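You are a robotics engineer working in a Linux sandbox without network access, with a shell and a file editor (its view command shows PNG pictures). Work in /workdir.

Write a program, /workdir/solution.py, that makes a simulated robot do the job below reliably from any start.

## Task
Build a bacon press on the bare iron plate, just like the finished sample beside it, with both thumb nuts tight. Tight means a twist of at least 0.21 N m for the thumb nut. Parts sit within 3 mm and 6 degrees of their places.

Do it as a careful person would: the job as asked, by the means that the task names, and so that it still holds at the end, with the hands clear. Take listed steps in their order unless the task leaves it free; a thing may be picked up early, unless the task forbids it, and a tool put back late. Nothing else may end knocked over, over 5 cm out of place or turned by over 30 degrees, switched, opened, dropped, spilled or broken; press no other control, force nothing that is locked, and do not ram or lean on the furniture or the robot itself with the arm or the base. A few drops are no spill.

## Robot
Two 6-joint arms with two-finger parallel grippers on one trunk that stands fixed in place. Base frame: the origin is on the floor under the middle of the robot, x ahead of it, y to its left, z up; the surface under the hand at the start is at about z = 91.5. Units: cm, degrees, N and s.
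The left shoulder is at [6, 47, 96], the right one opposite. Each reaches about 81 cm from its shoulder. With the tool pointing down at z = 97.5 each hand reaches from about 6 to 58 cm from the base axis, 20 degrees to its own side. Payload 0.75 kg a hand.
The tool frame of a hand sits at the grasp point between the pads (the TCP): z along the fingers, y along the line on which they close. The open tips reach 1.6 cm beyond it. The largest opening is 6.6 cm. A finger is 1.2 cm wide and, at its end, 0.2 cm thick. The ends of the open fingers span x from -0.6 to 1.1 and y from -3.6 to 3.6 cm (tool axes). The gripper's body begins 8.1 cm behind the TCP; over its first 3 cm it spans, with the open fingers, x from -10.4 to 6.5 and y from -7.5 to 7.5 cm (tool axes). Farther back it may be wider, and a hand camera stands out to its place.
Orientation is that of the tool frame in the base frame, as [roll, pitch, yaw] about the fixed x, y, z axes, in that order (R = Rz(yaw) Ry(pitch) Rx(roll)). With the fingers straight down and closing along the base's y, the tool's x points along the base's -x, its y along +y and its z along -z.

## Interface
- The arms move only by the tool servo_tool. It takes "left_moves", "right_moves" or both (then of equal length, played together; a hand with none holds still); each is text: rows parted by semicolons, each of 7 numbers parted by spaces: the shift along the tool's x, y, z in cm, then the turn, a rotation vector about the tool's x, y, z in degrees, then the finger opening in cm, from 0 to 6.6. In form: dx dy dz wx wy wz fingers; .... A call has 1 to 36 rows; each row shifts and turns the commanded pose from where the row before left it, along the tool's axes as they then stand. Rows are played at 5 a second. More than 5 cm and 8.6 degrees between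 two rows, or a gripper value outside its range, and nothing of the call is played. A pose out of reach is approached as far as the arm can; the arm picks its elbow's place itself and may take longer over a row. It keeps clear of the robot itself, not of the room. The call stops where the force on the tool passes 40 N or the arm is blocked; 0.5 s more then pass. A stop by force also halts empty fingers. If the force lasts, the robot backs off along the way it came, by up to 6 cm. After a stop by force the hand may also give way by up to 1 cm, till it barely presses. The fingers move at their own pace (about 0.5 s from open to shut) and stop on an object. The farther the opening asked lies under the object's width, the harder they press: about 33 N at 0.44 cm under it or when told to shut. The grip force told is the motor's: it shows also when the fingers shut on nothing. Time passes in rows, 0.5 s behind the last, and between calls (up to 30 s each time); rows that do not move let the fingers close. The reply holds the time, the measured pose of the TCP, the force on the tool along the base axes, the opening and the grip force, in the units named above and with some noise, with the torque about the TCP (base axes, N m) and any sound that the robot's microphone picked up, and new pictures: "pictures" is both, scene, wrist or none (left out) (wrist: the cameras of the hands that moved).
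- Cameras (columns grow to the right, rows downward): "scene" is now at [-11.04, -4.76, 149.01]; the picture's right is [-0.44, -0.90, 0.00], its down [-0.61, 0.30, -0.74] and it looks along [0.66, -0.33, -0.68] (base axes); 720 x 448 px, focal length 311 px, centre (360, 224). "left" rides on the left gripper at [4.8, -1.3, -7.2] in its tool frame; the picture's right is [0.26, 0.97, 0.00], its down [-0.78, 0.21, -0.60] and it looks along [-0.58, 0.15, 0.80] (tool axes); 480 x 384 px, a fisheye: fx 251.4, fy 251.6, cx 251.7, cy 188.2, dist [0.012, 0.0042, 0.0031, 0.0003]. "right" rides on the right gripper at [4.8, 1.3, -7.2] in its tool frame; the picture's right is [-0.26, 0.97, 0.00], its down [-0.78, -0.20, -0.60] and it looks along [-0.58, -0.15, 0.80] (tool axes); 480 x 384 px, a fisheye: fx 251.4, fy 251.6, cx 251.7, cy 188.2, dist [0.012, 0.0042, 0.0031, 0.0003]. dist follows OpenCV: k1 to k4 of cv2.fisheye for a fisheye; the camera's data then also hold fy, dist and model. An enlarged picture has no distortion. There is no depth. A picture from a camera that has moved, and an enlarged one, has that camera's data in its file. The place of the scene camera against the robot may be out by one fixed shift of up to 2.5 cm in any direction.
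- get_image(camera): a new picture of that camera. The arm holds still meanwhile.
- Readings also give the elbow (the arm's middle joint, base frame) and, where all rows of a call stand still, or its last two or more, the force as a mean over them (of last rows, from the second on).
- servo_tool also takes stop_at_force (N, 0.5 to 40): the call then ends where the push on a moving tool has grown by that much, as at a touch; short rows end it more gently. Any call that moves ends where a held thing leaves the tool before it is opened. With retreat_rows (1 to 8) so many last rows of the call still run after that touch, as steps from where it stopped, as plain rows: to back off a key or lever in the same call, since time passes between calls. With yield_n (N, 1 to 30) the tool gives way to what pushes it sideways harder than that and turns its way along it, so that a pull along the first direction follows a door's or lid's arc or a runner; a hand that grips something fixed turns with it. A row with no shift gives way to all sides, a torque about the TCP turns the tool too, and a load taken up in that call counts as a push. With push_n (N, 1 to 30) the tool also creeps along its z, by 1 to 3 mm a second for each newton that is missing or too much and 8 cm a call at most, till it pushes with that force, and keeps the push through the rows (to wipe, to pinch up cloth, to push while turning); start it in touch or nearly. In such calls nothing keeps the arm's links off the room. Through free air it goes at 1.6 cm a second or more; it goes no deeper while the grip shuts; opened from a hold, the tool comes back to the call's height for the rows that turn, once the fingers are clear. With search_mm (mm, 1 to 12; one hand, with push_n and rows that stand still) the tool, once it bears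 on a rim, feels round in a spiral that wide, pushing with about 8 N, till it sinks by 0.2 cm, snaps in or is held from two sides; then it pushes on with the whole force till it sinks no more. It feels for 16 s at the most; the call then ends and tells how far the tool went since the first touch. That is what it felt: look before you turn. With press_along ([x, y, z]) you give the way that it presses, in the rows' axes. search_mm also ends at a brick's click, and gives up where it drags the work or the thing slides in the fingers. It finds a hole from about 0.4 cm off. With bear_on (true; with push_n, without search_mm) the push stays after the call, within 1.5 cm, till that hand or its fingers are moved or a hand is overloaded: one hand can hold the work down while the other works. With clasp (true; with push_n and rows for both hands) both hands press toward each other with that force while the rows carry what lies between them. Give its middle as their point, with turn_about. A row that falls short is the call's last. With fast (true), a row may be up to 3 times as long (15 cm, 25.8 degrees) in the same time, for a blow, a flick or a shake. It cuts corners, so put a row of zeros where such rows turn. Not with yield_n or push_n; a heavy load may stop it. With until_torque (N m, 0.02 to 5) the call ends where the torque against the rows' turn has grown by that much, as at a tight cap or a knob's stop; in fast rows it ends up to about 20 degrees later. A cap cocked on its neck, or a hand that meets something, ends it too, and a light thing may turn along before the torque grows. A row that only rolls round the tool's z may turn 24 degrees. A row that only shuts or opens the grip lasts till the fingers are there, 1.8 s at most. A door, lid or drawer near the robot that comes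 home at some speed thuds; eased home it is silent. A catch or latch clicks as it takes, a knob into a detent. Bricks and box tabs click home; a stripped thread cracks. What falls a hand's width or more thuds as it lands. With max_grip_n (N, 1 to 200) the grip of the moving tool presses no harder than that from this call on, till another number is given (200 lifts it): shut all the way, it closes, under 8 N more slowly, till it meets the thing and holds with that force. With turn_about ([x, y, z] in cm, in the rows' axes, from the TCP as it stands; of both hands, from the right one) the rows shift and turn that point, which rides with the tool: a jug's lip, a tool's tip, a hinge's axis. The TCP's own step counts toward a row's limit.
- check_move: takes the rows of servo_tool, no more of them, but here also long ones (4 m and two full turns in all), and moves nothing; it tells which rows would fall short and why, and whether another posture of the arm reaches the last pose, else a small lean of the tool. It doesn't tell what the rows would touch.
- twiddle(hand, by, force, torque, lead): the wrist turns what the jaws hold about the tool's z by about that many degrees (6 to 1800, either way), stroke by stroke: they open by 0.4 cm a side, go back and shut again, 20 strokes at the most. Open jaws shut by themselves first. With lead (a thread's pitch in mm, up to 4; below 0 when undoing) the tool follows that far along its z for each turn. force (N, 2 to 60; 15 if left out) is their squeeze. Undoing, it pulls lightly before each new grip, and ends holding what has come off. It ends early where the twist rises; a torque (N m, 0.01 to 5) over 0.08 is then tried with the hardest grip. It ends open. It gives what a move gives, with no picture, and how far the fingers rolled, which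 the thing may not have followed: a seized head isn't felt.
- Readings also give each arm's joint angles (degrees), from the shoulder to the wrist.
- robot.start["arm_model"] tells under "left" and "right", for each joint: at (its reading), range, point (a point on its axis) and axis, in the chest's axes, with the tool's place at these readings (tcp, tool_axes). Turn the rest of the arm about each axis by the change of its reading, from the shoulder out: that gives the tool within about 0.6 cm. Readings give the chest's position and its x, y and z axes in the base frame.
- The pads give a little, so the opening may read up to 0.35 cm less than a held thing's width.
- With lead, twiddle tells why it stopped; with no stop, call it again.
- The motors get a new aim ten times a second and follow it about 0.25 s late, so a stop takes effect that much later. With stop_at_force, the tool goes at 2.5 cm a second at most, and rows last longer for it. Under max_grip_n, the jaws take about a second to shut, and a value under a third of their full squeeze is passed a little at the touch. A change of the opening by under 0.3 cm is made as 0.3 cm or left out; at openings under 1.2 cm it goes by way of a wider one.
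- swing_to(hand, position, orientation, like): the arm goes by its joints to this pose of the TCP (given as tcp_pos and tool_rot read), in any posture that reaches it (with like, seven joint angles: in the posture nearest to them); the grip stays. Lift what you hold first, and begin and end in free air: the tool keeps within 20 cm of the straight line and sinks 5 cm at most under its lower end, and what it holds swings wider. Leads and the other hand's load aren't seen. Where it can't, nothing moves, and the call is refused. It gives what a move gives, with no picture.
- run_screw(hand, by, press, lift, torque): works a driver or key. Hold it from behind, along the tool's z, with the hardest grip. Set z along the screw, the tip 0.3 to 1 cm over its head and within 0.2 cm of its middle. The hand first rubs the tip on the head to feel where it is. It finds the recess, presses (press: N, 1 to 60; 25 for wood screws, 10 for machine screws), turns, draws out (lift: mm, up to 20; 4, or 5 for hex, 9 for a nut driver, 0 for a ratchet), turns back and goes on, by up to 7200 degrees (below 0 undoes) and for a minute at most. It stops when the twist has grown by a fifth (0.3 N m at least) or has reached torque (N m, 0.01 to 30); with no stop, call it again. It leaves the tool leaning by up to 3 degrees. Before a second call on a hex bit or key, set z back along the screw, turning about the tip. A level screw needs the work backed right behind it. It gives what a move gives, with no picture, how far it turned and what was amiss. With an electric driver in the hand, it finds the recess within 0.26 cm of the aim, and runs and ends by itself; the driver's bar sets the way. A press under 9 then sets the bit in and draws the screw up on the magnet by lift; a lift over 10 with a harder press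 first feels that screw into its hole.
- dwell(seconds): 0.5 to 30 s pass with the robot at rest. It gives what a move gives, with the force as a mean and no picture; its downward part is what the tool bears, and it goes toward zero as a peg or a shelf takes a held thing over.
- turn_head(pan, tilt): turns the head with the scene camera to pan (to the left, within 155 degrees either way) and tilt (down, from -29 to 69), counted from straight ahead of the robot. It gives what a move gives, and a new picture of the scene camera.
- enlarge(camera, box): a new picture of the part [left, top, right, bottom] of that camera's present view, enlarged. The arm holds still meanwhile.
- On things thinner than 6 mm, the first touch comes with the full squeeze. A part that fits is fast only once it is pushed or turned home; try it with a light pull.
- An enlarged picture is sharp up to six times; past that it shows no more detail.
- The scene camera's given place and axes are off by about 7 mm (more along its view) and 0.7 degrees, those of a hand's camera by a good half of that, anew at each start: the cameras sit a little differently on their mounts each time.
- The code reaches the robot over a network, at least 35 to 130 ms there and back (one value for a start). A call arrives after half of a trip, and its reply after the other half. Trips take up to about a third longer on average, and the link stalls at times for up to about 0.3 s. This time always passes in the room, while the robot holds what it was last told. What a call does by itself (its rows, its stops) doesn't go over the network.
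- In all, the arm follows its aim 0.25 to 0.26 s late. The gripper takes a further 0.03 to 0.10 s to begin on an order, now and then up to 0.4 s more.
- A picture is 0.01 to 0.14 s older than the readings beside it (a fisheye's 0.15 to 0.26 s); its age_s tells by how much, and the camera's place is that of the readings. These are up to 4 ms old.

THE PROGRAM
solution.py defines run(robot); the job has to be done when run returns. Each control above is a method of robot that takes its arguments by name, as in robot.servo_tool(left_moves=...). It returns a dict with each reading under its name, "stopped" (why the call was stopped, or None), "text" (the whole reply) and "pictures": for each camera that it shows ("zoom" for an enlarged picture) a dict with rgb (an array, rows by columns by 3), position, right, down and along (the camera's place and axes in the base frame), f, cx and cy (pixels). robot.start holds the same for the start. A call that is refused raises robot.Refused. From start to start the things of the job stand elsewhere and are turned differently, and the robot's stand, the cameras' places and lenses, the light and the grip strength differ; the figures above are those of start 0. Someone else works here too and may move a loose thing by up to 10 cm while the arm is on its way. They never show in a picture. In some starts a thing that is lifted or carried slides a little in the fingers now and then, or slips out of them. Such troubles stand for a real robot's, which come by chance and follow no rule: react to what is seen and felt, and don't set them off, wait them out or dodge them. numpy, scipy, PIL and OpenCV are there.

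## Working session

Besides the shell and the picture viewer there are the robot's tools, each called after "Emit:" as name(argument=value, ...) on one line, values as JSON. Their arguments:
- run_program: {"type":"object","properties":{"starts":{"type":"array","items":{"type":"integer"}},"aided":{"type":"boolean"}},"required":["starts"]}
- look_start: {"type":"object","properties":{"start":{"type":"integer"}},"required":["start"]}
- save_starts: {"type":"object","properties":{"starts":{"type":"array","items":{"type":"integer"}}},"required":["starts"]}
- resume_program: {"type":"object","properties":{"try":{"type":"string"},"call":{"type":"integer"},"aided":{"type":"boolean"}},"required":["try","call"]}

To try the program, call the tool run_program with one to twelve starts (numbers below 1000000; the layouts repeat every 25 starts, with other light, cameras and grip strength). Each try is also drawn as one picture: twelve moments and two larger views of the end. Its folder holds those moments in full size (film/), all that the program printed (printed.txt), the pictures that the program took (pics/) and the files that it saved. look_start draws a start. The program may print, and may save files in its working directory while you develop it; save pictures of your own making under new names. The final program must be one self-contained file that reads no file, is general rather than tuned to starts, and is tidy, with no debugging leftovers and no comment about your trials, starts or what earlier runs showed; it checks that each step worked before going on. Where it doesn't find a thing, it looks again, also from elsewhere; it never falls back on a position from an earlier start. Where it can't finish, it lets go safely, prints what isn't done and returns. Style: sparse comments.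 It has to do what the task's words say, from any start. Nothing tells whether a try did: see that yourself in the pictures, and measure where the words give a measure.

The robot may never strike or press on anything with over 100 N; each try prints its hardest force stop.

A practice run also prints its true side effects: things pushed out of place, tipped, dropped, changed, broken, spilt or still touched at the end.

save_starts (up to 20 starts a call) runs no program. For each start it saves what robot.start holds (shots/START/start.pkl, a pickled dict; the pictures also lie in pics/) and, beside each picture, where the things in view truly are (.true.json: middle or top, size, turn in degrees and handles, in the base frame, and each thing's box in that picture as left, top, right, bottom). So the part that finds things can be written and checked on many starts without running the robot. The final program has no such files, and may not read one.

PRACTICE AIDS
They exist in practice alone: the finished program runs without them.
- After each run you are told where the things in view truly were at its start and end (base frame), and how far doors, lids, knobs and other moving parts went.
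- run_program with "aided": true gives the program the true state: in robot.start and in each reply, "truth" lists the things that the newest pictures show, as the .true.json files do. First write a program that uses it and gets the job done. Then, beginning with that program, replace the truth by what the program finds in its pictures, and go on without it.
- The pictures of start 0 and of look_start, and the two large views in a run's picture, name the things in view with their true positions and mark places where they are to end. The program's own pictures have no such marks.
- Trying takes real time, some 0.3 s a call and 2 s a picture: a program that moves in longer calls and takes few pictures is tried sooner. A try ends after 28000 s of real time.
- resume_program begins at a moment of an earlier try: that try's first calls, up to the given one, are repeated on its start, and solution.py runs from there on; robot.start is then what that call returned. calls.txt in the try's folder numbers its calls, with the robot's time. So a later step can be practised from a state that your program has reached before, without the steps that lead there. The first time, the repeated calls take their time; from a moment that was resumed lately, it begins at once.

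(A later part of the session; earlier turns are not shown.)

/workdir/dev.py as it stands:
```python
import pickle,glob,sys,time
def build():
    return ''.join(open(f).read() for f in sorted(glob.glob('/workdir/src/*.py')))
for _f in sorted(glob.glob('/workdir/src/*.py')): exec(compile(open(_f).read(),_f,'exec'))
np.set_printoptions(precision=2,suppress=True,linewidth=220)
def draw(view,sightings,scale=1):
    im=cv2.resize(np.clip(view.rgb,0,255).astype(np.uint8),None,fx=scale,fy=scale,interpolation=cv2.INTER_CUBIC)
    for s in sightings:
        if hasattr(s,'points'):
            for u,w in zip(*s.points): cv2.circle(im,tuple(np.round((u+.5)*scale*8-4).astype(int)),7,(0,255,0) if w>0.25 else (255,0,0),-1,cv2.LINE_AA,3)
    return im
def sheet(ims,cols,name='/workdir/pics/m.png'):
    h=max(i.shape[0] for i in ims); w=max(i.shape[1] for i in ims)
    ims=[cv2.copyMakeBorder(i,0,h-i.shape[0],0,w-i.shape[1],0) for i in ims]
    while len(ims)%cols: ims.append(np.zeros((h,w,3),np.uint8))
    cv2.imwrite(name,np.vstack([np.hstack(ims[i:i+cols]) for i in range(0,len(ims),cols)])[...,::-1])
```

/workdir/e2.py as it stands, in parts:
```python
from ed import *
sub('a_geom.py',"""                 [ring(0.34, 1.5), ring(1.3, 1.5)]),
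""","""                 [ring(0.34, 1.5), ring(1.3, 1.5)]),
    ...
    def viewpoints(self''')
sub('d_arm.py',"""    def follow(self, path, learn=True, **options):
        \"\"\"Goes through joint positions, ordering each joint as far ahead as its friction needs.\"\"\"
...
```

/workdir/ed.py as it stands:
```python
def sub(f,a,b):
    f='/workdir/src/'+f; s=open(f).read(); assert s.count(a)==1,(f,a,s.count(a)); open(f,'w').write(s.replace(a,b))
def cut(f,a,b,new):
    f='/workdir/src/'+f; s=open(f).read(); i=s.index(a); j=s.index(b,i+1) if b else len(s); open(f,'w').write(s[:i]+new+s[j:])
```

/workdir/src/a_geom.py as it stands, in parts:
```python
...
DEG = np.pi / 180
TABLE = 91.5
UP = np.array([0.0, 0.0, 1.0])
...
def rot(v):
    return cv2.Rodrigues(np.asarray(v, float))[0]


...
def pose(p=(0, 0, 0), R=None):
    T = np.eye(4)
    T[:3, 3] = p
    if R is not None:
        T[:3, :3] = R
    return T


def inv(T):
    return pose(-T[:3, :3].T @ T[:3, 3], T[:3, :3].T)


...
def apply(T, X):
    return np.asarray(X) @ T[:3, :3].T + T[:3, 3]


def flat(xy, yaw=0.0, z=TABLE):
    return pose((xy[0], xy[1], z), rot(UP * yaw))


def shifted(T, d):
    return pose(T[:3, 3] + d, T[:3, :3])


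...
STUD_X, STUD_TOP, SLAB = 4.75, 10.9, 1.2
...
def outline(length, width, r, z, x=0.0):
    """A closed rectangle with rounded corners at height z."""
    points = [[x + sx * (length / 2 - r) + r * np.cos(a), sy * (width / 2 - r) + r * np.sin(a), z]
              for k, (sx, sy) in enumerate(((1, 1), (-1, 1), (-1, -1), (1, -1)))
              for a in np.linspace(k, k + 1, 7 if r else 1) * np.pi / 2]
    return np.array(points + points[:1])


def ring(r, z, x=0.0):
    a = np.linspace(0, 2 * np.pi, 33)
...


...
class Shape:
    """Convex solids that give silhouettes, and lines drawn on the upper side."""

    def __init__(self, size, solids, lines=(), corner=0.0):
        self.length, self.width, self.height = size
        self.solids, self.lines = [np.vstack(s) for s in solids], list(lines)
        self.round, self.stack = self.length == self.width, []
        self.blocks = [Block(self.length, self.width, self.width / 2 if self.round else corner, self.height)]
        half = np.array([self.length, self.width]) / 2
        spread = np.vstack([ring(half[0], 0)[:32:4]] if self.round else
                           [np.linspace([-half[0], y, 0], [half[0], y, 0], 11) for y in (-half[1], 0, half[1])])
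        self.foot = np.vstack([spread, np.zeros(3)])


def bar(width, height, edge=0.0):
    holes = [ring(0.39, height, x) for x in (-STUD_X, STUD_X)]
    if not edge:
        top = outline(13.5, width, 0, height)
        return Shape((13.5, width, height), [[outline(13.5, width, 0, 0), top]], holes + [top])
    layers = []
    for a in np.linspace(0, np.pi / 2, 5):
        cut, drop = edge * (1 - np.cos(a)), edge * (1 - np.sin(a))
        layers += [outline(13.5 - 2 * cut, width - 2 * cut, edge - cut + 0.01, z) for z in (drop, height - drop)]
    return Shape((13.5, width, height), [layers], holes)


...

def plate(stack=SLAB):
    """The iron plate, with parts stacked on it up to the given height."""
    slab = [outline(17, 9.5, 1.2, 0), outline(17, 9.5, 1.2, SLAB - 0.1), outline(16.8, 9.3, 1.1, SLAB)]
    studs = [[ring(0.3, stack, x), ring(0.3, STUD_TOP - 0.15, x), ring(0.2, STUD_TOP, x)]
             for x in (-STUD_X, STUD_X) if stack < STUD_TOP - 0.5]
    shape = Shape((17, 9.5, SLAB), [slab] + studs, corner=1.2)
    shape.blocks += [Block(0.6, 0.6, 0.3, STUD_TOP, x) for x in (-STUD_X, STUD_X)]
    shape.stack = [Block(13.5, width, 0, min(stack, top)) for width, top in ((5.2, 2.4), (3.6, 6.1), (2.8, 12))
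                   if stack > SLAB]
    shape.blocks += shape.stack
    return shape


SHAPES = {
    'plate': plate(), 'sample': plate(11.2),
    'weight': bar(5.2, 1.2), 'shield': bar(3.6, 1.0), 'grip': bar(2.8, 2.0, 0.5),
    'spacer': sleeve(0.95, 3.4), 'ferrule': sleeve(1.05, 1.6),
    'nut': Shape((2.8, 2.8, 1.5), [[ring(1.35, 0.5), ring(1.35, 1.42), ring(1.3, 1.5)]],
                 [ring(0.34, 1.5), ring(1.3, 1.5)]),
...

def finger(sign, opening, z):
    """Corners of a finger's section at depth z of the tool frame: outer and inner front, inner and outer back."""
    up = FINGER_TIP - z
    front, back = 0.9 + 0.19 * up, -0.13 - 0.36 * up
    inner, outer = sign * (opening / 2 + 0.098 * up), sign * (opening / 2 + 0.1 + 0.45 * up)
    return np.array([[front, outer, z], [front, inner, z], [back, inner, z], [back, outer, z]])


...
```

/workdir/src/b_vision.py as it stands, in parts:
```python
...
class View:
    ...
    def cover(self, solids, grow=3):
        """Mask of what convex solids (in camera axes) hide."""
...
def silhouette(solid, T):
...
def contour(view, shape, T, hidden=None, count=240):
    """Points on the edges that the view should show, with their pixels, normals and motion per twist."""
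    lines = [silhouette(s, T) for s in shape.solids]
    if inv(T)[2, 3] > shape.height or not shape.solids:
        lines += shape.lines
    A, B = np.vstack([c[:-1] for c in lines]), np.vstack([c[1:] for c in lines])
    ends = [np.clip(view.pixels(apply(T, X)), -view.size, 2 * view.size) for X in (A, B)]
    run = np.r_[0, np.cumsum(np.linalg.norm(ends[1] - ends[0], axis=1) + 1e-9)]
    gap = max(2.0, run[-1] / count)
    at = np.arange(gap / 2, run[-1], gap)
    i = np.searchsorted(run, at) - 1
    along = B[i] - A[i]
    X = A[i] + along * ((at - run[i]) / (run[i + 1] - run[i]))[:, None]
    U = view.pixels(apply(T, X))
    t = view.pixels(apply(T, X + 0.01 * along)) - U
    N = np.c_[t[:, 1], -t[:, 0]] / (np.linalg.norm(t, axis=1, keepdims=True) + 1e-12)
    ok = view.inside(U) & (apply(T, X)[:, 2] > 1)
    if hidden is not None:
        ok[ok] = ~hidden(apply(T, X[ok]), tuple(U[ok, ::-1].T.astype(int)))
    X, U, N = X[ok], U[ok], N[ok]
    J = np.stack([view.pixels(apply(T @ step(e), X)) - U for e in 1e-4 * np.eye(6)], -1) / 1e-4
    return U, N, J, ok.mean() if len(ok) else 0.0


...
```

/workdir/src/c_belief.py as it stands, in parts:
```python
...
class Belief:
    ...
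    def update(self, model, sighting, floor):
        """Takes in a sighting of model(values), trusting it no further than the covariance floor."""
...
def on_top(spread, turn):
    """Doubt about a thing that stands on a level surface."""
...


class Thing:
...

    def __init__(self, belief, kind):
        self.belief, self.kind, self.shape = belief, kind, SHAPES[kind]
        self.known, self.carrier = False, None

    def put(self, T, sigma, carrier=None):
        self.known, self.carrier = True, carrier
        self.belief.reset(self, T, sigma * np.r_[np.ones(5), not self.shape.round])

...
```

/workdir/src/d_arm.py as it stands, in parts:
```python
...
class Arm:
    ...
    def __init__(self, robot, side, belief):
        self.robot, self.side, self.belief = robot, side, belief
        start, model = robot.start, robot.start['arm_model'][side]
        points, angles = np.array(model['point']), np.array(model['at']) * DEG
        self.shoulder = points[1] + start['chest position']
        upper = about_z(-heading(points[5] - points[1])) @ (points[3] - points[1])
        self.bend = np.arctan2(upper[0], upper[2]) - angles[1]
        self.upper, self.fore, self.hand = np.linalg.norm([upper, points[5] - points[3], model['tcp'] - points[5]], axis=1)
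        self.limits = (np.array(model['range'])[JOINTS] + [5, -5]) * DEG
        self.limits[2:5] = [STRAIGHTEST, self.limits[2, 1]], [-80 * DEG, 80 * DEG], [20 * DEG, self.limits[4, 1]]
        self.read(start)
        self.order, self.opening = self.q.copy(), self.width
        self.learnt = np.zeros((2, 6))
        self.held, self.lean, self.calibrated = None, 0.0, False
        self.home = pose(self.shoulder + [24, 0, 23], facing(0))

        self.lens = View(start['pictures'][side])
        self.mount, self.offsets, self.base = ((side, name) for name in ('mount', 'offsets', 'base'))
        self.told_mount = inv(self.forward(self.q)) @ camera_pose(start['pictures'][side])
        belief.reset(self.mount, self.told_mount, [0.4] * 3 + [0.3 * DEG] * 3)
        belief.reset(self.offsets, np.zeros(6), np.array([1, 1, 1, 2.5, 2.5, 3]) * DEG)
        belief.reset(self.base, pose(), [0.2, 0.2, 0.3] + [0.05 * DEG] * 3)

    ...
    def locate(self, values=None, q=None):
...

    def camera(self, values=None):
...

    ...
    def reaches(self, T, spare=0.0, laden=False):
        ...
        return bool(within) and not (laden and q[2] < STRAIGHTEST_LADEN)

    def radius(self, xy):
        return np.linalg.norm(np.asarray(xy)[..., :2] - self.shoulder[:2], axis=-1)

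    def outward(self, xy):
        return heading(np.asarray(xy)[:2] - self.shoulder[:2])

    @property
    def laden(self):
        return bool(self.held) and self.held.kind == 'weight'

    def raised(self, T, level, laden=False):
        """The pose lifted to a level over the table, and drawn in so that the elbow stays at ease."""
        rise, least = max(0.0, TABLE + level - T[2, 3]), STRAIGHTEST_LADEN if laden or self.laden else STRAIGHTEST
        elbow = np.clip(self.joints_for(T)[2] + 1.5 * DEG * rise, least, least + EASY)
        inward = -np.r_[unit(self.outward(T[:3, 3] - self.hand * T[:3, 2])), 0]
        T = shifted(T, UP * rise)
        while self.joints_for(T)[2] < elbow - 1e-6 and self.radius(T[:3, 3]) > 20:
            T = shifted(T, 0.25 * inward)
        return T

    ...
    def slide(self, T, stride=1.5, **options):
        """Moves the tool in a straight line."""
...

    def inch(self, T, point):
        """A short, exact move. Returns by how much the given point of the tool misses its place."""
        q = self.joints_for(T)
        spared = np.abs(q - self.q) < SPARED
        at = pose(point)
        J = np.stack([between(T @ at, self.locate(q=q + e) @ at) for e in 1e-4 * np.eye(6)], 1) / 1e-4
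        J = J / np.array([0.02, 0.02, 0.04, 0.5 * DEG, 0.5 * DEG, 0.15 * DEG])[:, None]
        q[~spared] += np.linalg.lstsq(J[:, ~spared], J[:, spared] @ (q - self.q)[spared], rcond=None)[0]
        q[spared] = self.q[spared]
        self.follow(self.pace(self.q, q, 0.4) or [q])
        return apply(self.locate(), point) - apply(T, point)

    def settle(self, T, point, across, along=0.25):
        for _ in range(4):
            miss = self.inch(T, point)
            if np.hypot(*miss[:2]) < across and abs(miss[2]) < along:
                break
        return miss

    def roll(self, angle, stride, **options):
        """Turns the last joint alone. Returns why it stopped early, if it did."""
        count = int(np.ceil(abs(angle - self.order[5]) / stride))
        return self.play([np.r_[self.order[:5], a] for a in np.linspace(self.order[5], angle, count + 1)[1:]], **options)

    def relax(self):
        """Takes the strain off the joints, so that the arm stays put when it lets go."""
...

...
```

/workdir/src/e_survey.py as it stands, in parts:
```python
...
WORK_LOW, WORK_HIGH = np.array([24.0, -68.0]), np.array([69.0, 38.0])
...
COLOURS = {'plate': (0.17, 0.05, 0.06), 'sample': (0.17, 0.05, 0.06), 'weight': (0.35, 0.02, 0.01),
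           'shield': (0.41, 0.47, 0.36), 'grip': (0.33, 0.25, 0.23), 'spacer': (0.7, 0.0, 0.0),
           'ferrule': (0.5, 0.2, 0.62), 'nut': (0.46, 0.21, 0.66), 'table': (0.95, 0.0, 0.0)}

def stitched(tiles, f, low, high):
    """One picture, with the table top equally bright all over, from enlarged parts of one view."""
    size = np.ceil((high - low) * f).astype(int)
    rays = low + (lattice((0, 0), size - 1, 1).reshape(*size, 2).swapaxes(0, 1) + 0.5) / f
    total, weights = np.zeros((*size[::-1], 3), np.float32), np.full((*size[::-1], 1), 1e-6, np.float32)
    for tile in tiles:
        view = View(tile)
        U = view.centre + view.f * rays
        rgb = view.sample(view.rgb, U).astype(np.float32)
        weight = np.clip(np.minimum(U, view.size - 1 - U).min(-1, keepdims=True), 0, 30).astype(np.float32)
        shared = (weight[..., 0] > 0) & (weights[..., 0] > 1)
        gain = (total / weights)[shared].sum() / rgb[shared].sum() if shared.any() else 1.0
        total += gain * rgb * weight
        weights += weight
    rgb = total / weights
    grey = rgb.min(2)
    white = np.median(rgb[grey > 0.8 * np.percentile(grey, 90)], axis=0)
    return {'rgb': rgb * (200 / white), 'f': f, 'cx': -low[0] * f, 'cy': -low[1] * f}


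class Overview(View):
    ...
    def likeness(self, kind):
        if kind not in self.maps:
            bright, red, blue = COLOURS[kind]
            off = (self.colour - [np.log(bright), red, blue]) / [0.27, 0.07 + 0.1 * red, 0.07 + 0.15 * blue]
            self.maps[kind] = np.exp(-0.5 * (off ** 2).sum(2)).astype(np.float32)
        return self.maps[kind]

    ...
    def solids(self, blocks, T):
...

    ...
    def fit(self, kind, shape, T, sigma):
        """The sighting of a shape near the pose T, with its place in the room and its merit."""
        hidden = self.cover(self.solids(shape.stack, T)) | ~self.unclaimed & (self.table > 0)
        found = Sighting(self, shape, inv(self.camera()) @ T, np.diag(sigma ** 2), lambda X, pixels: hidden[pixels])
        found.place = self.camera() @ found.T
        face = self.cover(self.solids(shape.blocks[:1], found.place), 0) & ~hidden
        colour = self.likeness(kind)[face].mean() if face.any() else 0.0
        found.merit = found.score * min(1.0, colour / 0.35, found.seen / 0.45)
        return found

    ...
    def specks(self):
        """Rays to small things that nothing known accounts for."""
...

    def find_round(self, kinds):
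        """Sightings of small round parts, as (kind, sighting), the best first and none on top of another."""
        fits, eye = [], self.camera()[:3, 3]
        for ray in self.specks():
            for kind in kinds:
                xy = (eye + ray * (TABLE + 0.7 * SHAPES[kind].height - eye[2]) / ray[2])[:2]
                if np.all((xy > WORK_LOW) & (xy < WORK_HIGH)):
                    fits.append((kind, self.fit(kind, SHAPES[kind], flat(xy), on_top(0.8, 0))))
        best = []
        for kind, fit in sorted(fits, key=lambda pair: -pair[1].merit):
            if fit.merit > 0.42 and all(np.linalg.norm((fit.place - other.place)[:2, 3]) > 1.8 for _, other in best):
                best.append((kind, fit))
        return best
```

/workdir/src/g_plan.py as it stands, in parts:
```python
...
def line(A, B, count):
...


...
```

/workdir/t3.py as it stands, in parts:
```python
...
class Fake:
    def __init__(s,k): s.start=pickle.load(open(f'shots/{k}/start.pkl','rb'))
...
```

```bash
cd /workdir; mkdir -p old; cp -r src old/src_016; cat > e1.py <<'E'
from ed import *
# ---- shapes
sub('a_geom.py','''    """Convex solids that give silhouettes, and lines drawn on the upper side."""''',
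 '''    """Convex solids that give silhouettes, and closed lines that show from the side where they run anticlockwise."""''')
sub('a_geom.py',"self.round, self.stack = self.length == self.width, []","self.round, self.small, self.stack = self.length == self.width, self.length < 4, []")
cut('a_geom.py','def bar(','def plate(','''def both_ends(lines, height):
    return lines + [line[::-1] * [1, 1, -1] + height * UP for line in lines]


def bar(width, height, edge=0.0):
    holes = [ring(0.39, height, x) for x in (-STUD_X, STUD_X)]
    if not edge:
        top = outline(13.5, width, 0, height)
        return Shape((13.5, width, height), [[outline(13.5, width, 0, 0), top]], holes + [top])
    layers = []
    for a in np.linspace(0, np.pi / 2, 5):
        cut, drop = edge * (1 - np.cos(a)), edge * (1 - np.sin(a))
        layers += [outline(13.5 - 2 * cut, width - 2 * cut, edge - cut + 0.01, z) for z in (drop, height - drop)]
    return Shape((13.5, width, height), [layers], both_ends(holes, height))


def sleeve(r, height):
    layers = [ring(r - 0.05, 0), ring(r, 0.05), ring(r, height - 0.05), ring(r - 0.05, height)]
    lines = [ring(0.48, height), ring(0.35, height - 0.12), layers[-1]]
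    return Shape((2 * r, 2 * r, height), [layers], both_ends(lines, height))


def thumb_nut():
    underside = [ring(r, z)[::-1] for r, z in ((0.34, 0), (0.75, 0), (1.35, 0.5))]
    return Shape((2.8, 2.8, 1.5), [[ring(1.35, 0.5), ring(1.35, 1.42), ring(1.3, 1.5)]],
                 [ring(0.34, 1.5), ring(1.3, 1.5)] + underside)


def toppled(shape, turn):
    """The shape as it lies after a turn, in degrees, about a level axis."""
    R = rot(np.array(turn) * DEG)
    X = np.vstack(shape.solids + shape.lines) @ R.T
    low, high = X.min(0), X.max(0)
    T = pose(-np.r_[(low + high)[:2] / 2, low[2]], R)
    return Shape((high - low).round(1), [[apply(T, solid)] for solid in shape.solids],
                 [apply(T, line) for line in shape.lines])


''')
cut('a_geom.py',"    'spacer': sleeve(0.95","def finger(",'''    'spacer': sleeve(0.95, 3.4), 'ferrule': sleeve(1.05, 1.6), 'nut': thumb_nut(),
    'tip': Shape((0.6, 0.6, 1.0), [[ring(0.3, 0), ring(0.3, 0.85), ring(0.2, 1.0)]], [ring(0.2, 1.0)]),
}
SHAPES.update({'lying ' + name: toppled(SHAPES[name], (0, -90, 0)) for name in ('spacer', 'ferrule', 'nut')})
SHAPES.update({'lying grip': toppled(SHAPES['grip'], (90, 0, 0)), 'upturned nut': toppled(SHAPES['nut'], (180, 0, 0))})


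''')
sub('b_vision.py','''    lines = [silhouette(s, T) for s in shape.solids]
    if inv(T)[2, 3] > shape.height or not shape.solids:
        lines += shape.lines
''','''    lines, eye = [silhouette(s, T) for s in shape.solids], inv(T)[:3, 3]
    lines += [c for c in shape.lines if not shape.solids or np.cross(c[:-1], c[1:]).sum(0) @ (eye - c[0]) > 0]
''')
cut('c_belief.py','    def __init__(self, belief, kind):','    def put(','''    def __init__(self, belief, name):
        self.belief, self.name, self.kind = belief, name, name
        self.known, self.doubtful, self.carrier = False, False, None

    @property
    def shape(self):
        return SHAPES[self.kind]

    @property
    def kinds(self):
        """The ways in which it may be lying."""
        return [kind for kind in SHAPES if kind.endswith(self.name)] if self.doubtful else [self.kind]

''')
# ---- arm
sub('d_arm.py',"self.q.copy(), self.width","self.q.copy(), min(self.width, 6.6)")
sub('d_arm.py','''    def raised(self, T''','''    @property
    def holds(self):
        return bool(self.held) and self.width > self.held.shape.width - 0.5

    def raised(self, T''')
cut('d_arm.py','    def inch(','        """A short','''    def lift(self, rise, stride=1.5):
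        """Goes straight up, or up and inward where the arm is too short for that."""
        T = shifted(self.locate(), rise * UP)
        self.slide(T if self.reaches(T, -4) else self.raised(self.locate(), T[2, 3] - TABLE), stride)

    def inch(self, T, point):
''')
cut('d_arm.py','    def settle(','    def roll(','''    def settle(self, T, point, across, along=0.25):
        """Inches up to T. Returns how far too high the point stays, as when the hand stands on something."""
        learnt = self.learnt.copy()
        for _ in range(4):
            miss = self.inch(T, point)
            if np.hypot(*miss[:2]) < across and abs(miss[2]) < along:
                break
        if miss[2] > along:
            self.learnt = learnt
            self.relax()
        return miss[2]

''')
sub('d_arm.py',"self.held, self.lean, self.calibrated = None, 0.0, False","self.held, self.lean, self.calibrated = None, 0.0, False")
# ---- overview
sub('e_survey.py',"bright, red, blue = COLOURS[kind]","bright, red, blue = COLOURS[kind.split()[-1]]")
sub('e_survey.py','''        face = self.cover(self.solids(shape.blocks[:1], found.place), 0) & ~hidden
''','''        face = self.cover([apply(found.T, shape.solids[0])], 0) & ~hidden
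''')
sub('e_survey.py',"        found.place = self.camera() @ found.T\n","        found.kind, found.place = kind, self.camera() @ found.T\n")
cut('e_survey.py','    def find_round(',None,'''    def find_small(self, kinds):
        """Sightings of small parts, the best first and none on top of another."""
        fits, eye = [], self.camera()[:3, 3]
        for ray in self.specks():
            for kind in kinds:
                shape = SHAPES[kind]
                xy = (eye + ray * (TABLE + 0.7 * shape.height - eye[2]) / ray[2])[:2]
                if np.all((xy > WORK_LOW - 6) & (xy < WORK_HIGH + 3)):
                    doubt = on_top(0.8, 0 if shape.round else 12)
                    fits += [self.fit(kind, shape, flat(xy, yaw), doubt) for yaw in bearings(kind)]
        best = []
        for fit in sorted(fits, key=lambda fit: -fit.merit):
            if fit.merit > 0.42 and all(np.linalg.norm((fit.place - other.place)[:2, 3]) > 1.8 for other in best):
                best.append(fit)
        return best
''')
sub('e_survey.py','''def stitched(''','''def bearings(kind):
    """The yaws at which a small part has to be tried."""
    return [0.0] if SHAPES[kind].round else np.arange(0, 360 if kind == 'lying nut' else 180, 30) * DEG


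def stitched(''')
E
python3 e1.py; python3 -c "
from dev import *
for k,s in SHAPES.items(): print(k,s.length,s.width,s.height,s.round,s.small)"; cat t3.py | head -40
```

```text
plate 17 9.5 1.2 False False
sample 17 9.5 1.2 False False
weight 13.5 5.2 1.2 False False
shield 13.5 3.6 1.0 False False
grip 13.5 2.8 2.0 False False
spacer 1.9 1.9 3.4 True True
ferrule 2.1 2.1 1.6 True True
nut 2.8 2.8 1.5 True True
tip 0.6 0.6 1.0 True True
lying spacer 3.4 1.9 1.9 False True
lying ferrule 1.6 2.1 2.1 False True
lying nut 1.5 2.7 2.7 False True
lying grip 13.5 2.0 2.8 False False
upturned nut 2.7 2.7 1.5 True True
# offline planner test on true layouts
from harness import *
import json
S.out=sys.stdout
class Fake:
    def __init__(s,k): s.start=pickle.load(open(f'shots/{k}/start.pkl','rb'))
    def turn_head(s,**k): return s.start
class OV:
    bare=None
    def on_table(s,X): return (X[...,0]>s.edge)&(X[...,1]>-70)&(X[...,1]<32)
    def at(s,im,X): return np.ones(X.shape[:-1])
def world(k):
    B=Builder(Fake(k)); tr=json.load(open(f'shots/{k}/pics/000_scene.true.json'))['things']; B.overview=OV()
    B.overview.edge=27 if min(t['centre'][0] for t in tr)<36.2 else 32
    for t in tr:
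        kind='sample' if 'sample' in t['name'] else t['name'].split()[-1]
        next(x for x in B.things if x.kind==kind and not x.known).put(flat(t['centre'],t['yaw']*DEG),on_top(1,1))
    return B
if __name__=='__main__':
  for k in map(int,sys.argv[1:] or range(25)):
    B=world(k); acts=[]; t0=time.time(); S.out=open('/dev/null','w')
    for a in B.arms: a.calibrated=True
    def take(part,g): g.arm.held=part; acts.append('%s:%s%d%s'%(g.arm.side[0],part.kind[:2],round(g.lean/DEG),'t'*bool(g.tilt)))
    def put_down(arm,W,yaw): arm.held.put(flat(W[:2,3],yaw),on_top(1,1)); arm.held=None; acts[-1]+='>%d,%d'%tuple(W[:2,3])
    def mount(part,x,seat,yaw): B.right.held=None; part.put(pose((x,0,seat)),IN_HAND,B.plate); B.mounted.append(part); B.tight+=[part]*(part.kind=='nut'); acts[-1]+='!'
    def pull(x,g,shift): arm,lean=g.arm,g.lean; B.plate.put(shifted(B.plate.locate(),shift),on_top(1,1)); acts.append('%s:PULL%d>%d,%d'%(arm.side[0],round(lean/DEG),*B.plate.xy))
    B.take,B.put_down,B.mount,B.pull=take,put_down,mount,pull
    try:
        while len(B.mounted)<9 and len(acts)<25: B.advance()
    except Setback as e: acts.append('SETBACK %s'%e)
    print(k,len(acts),'%.0fs'%(time.time()-t0),' '.join(acts),flush=True)
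```

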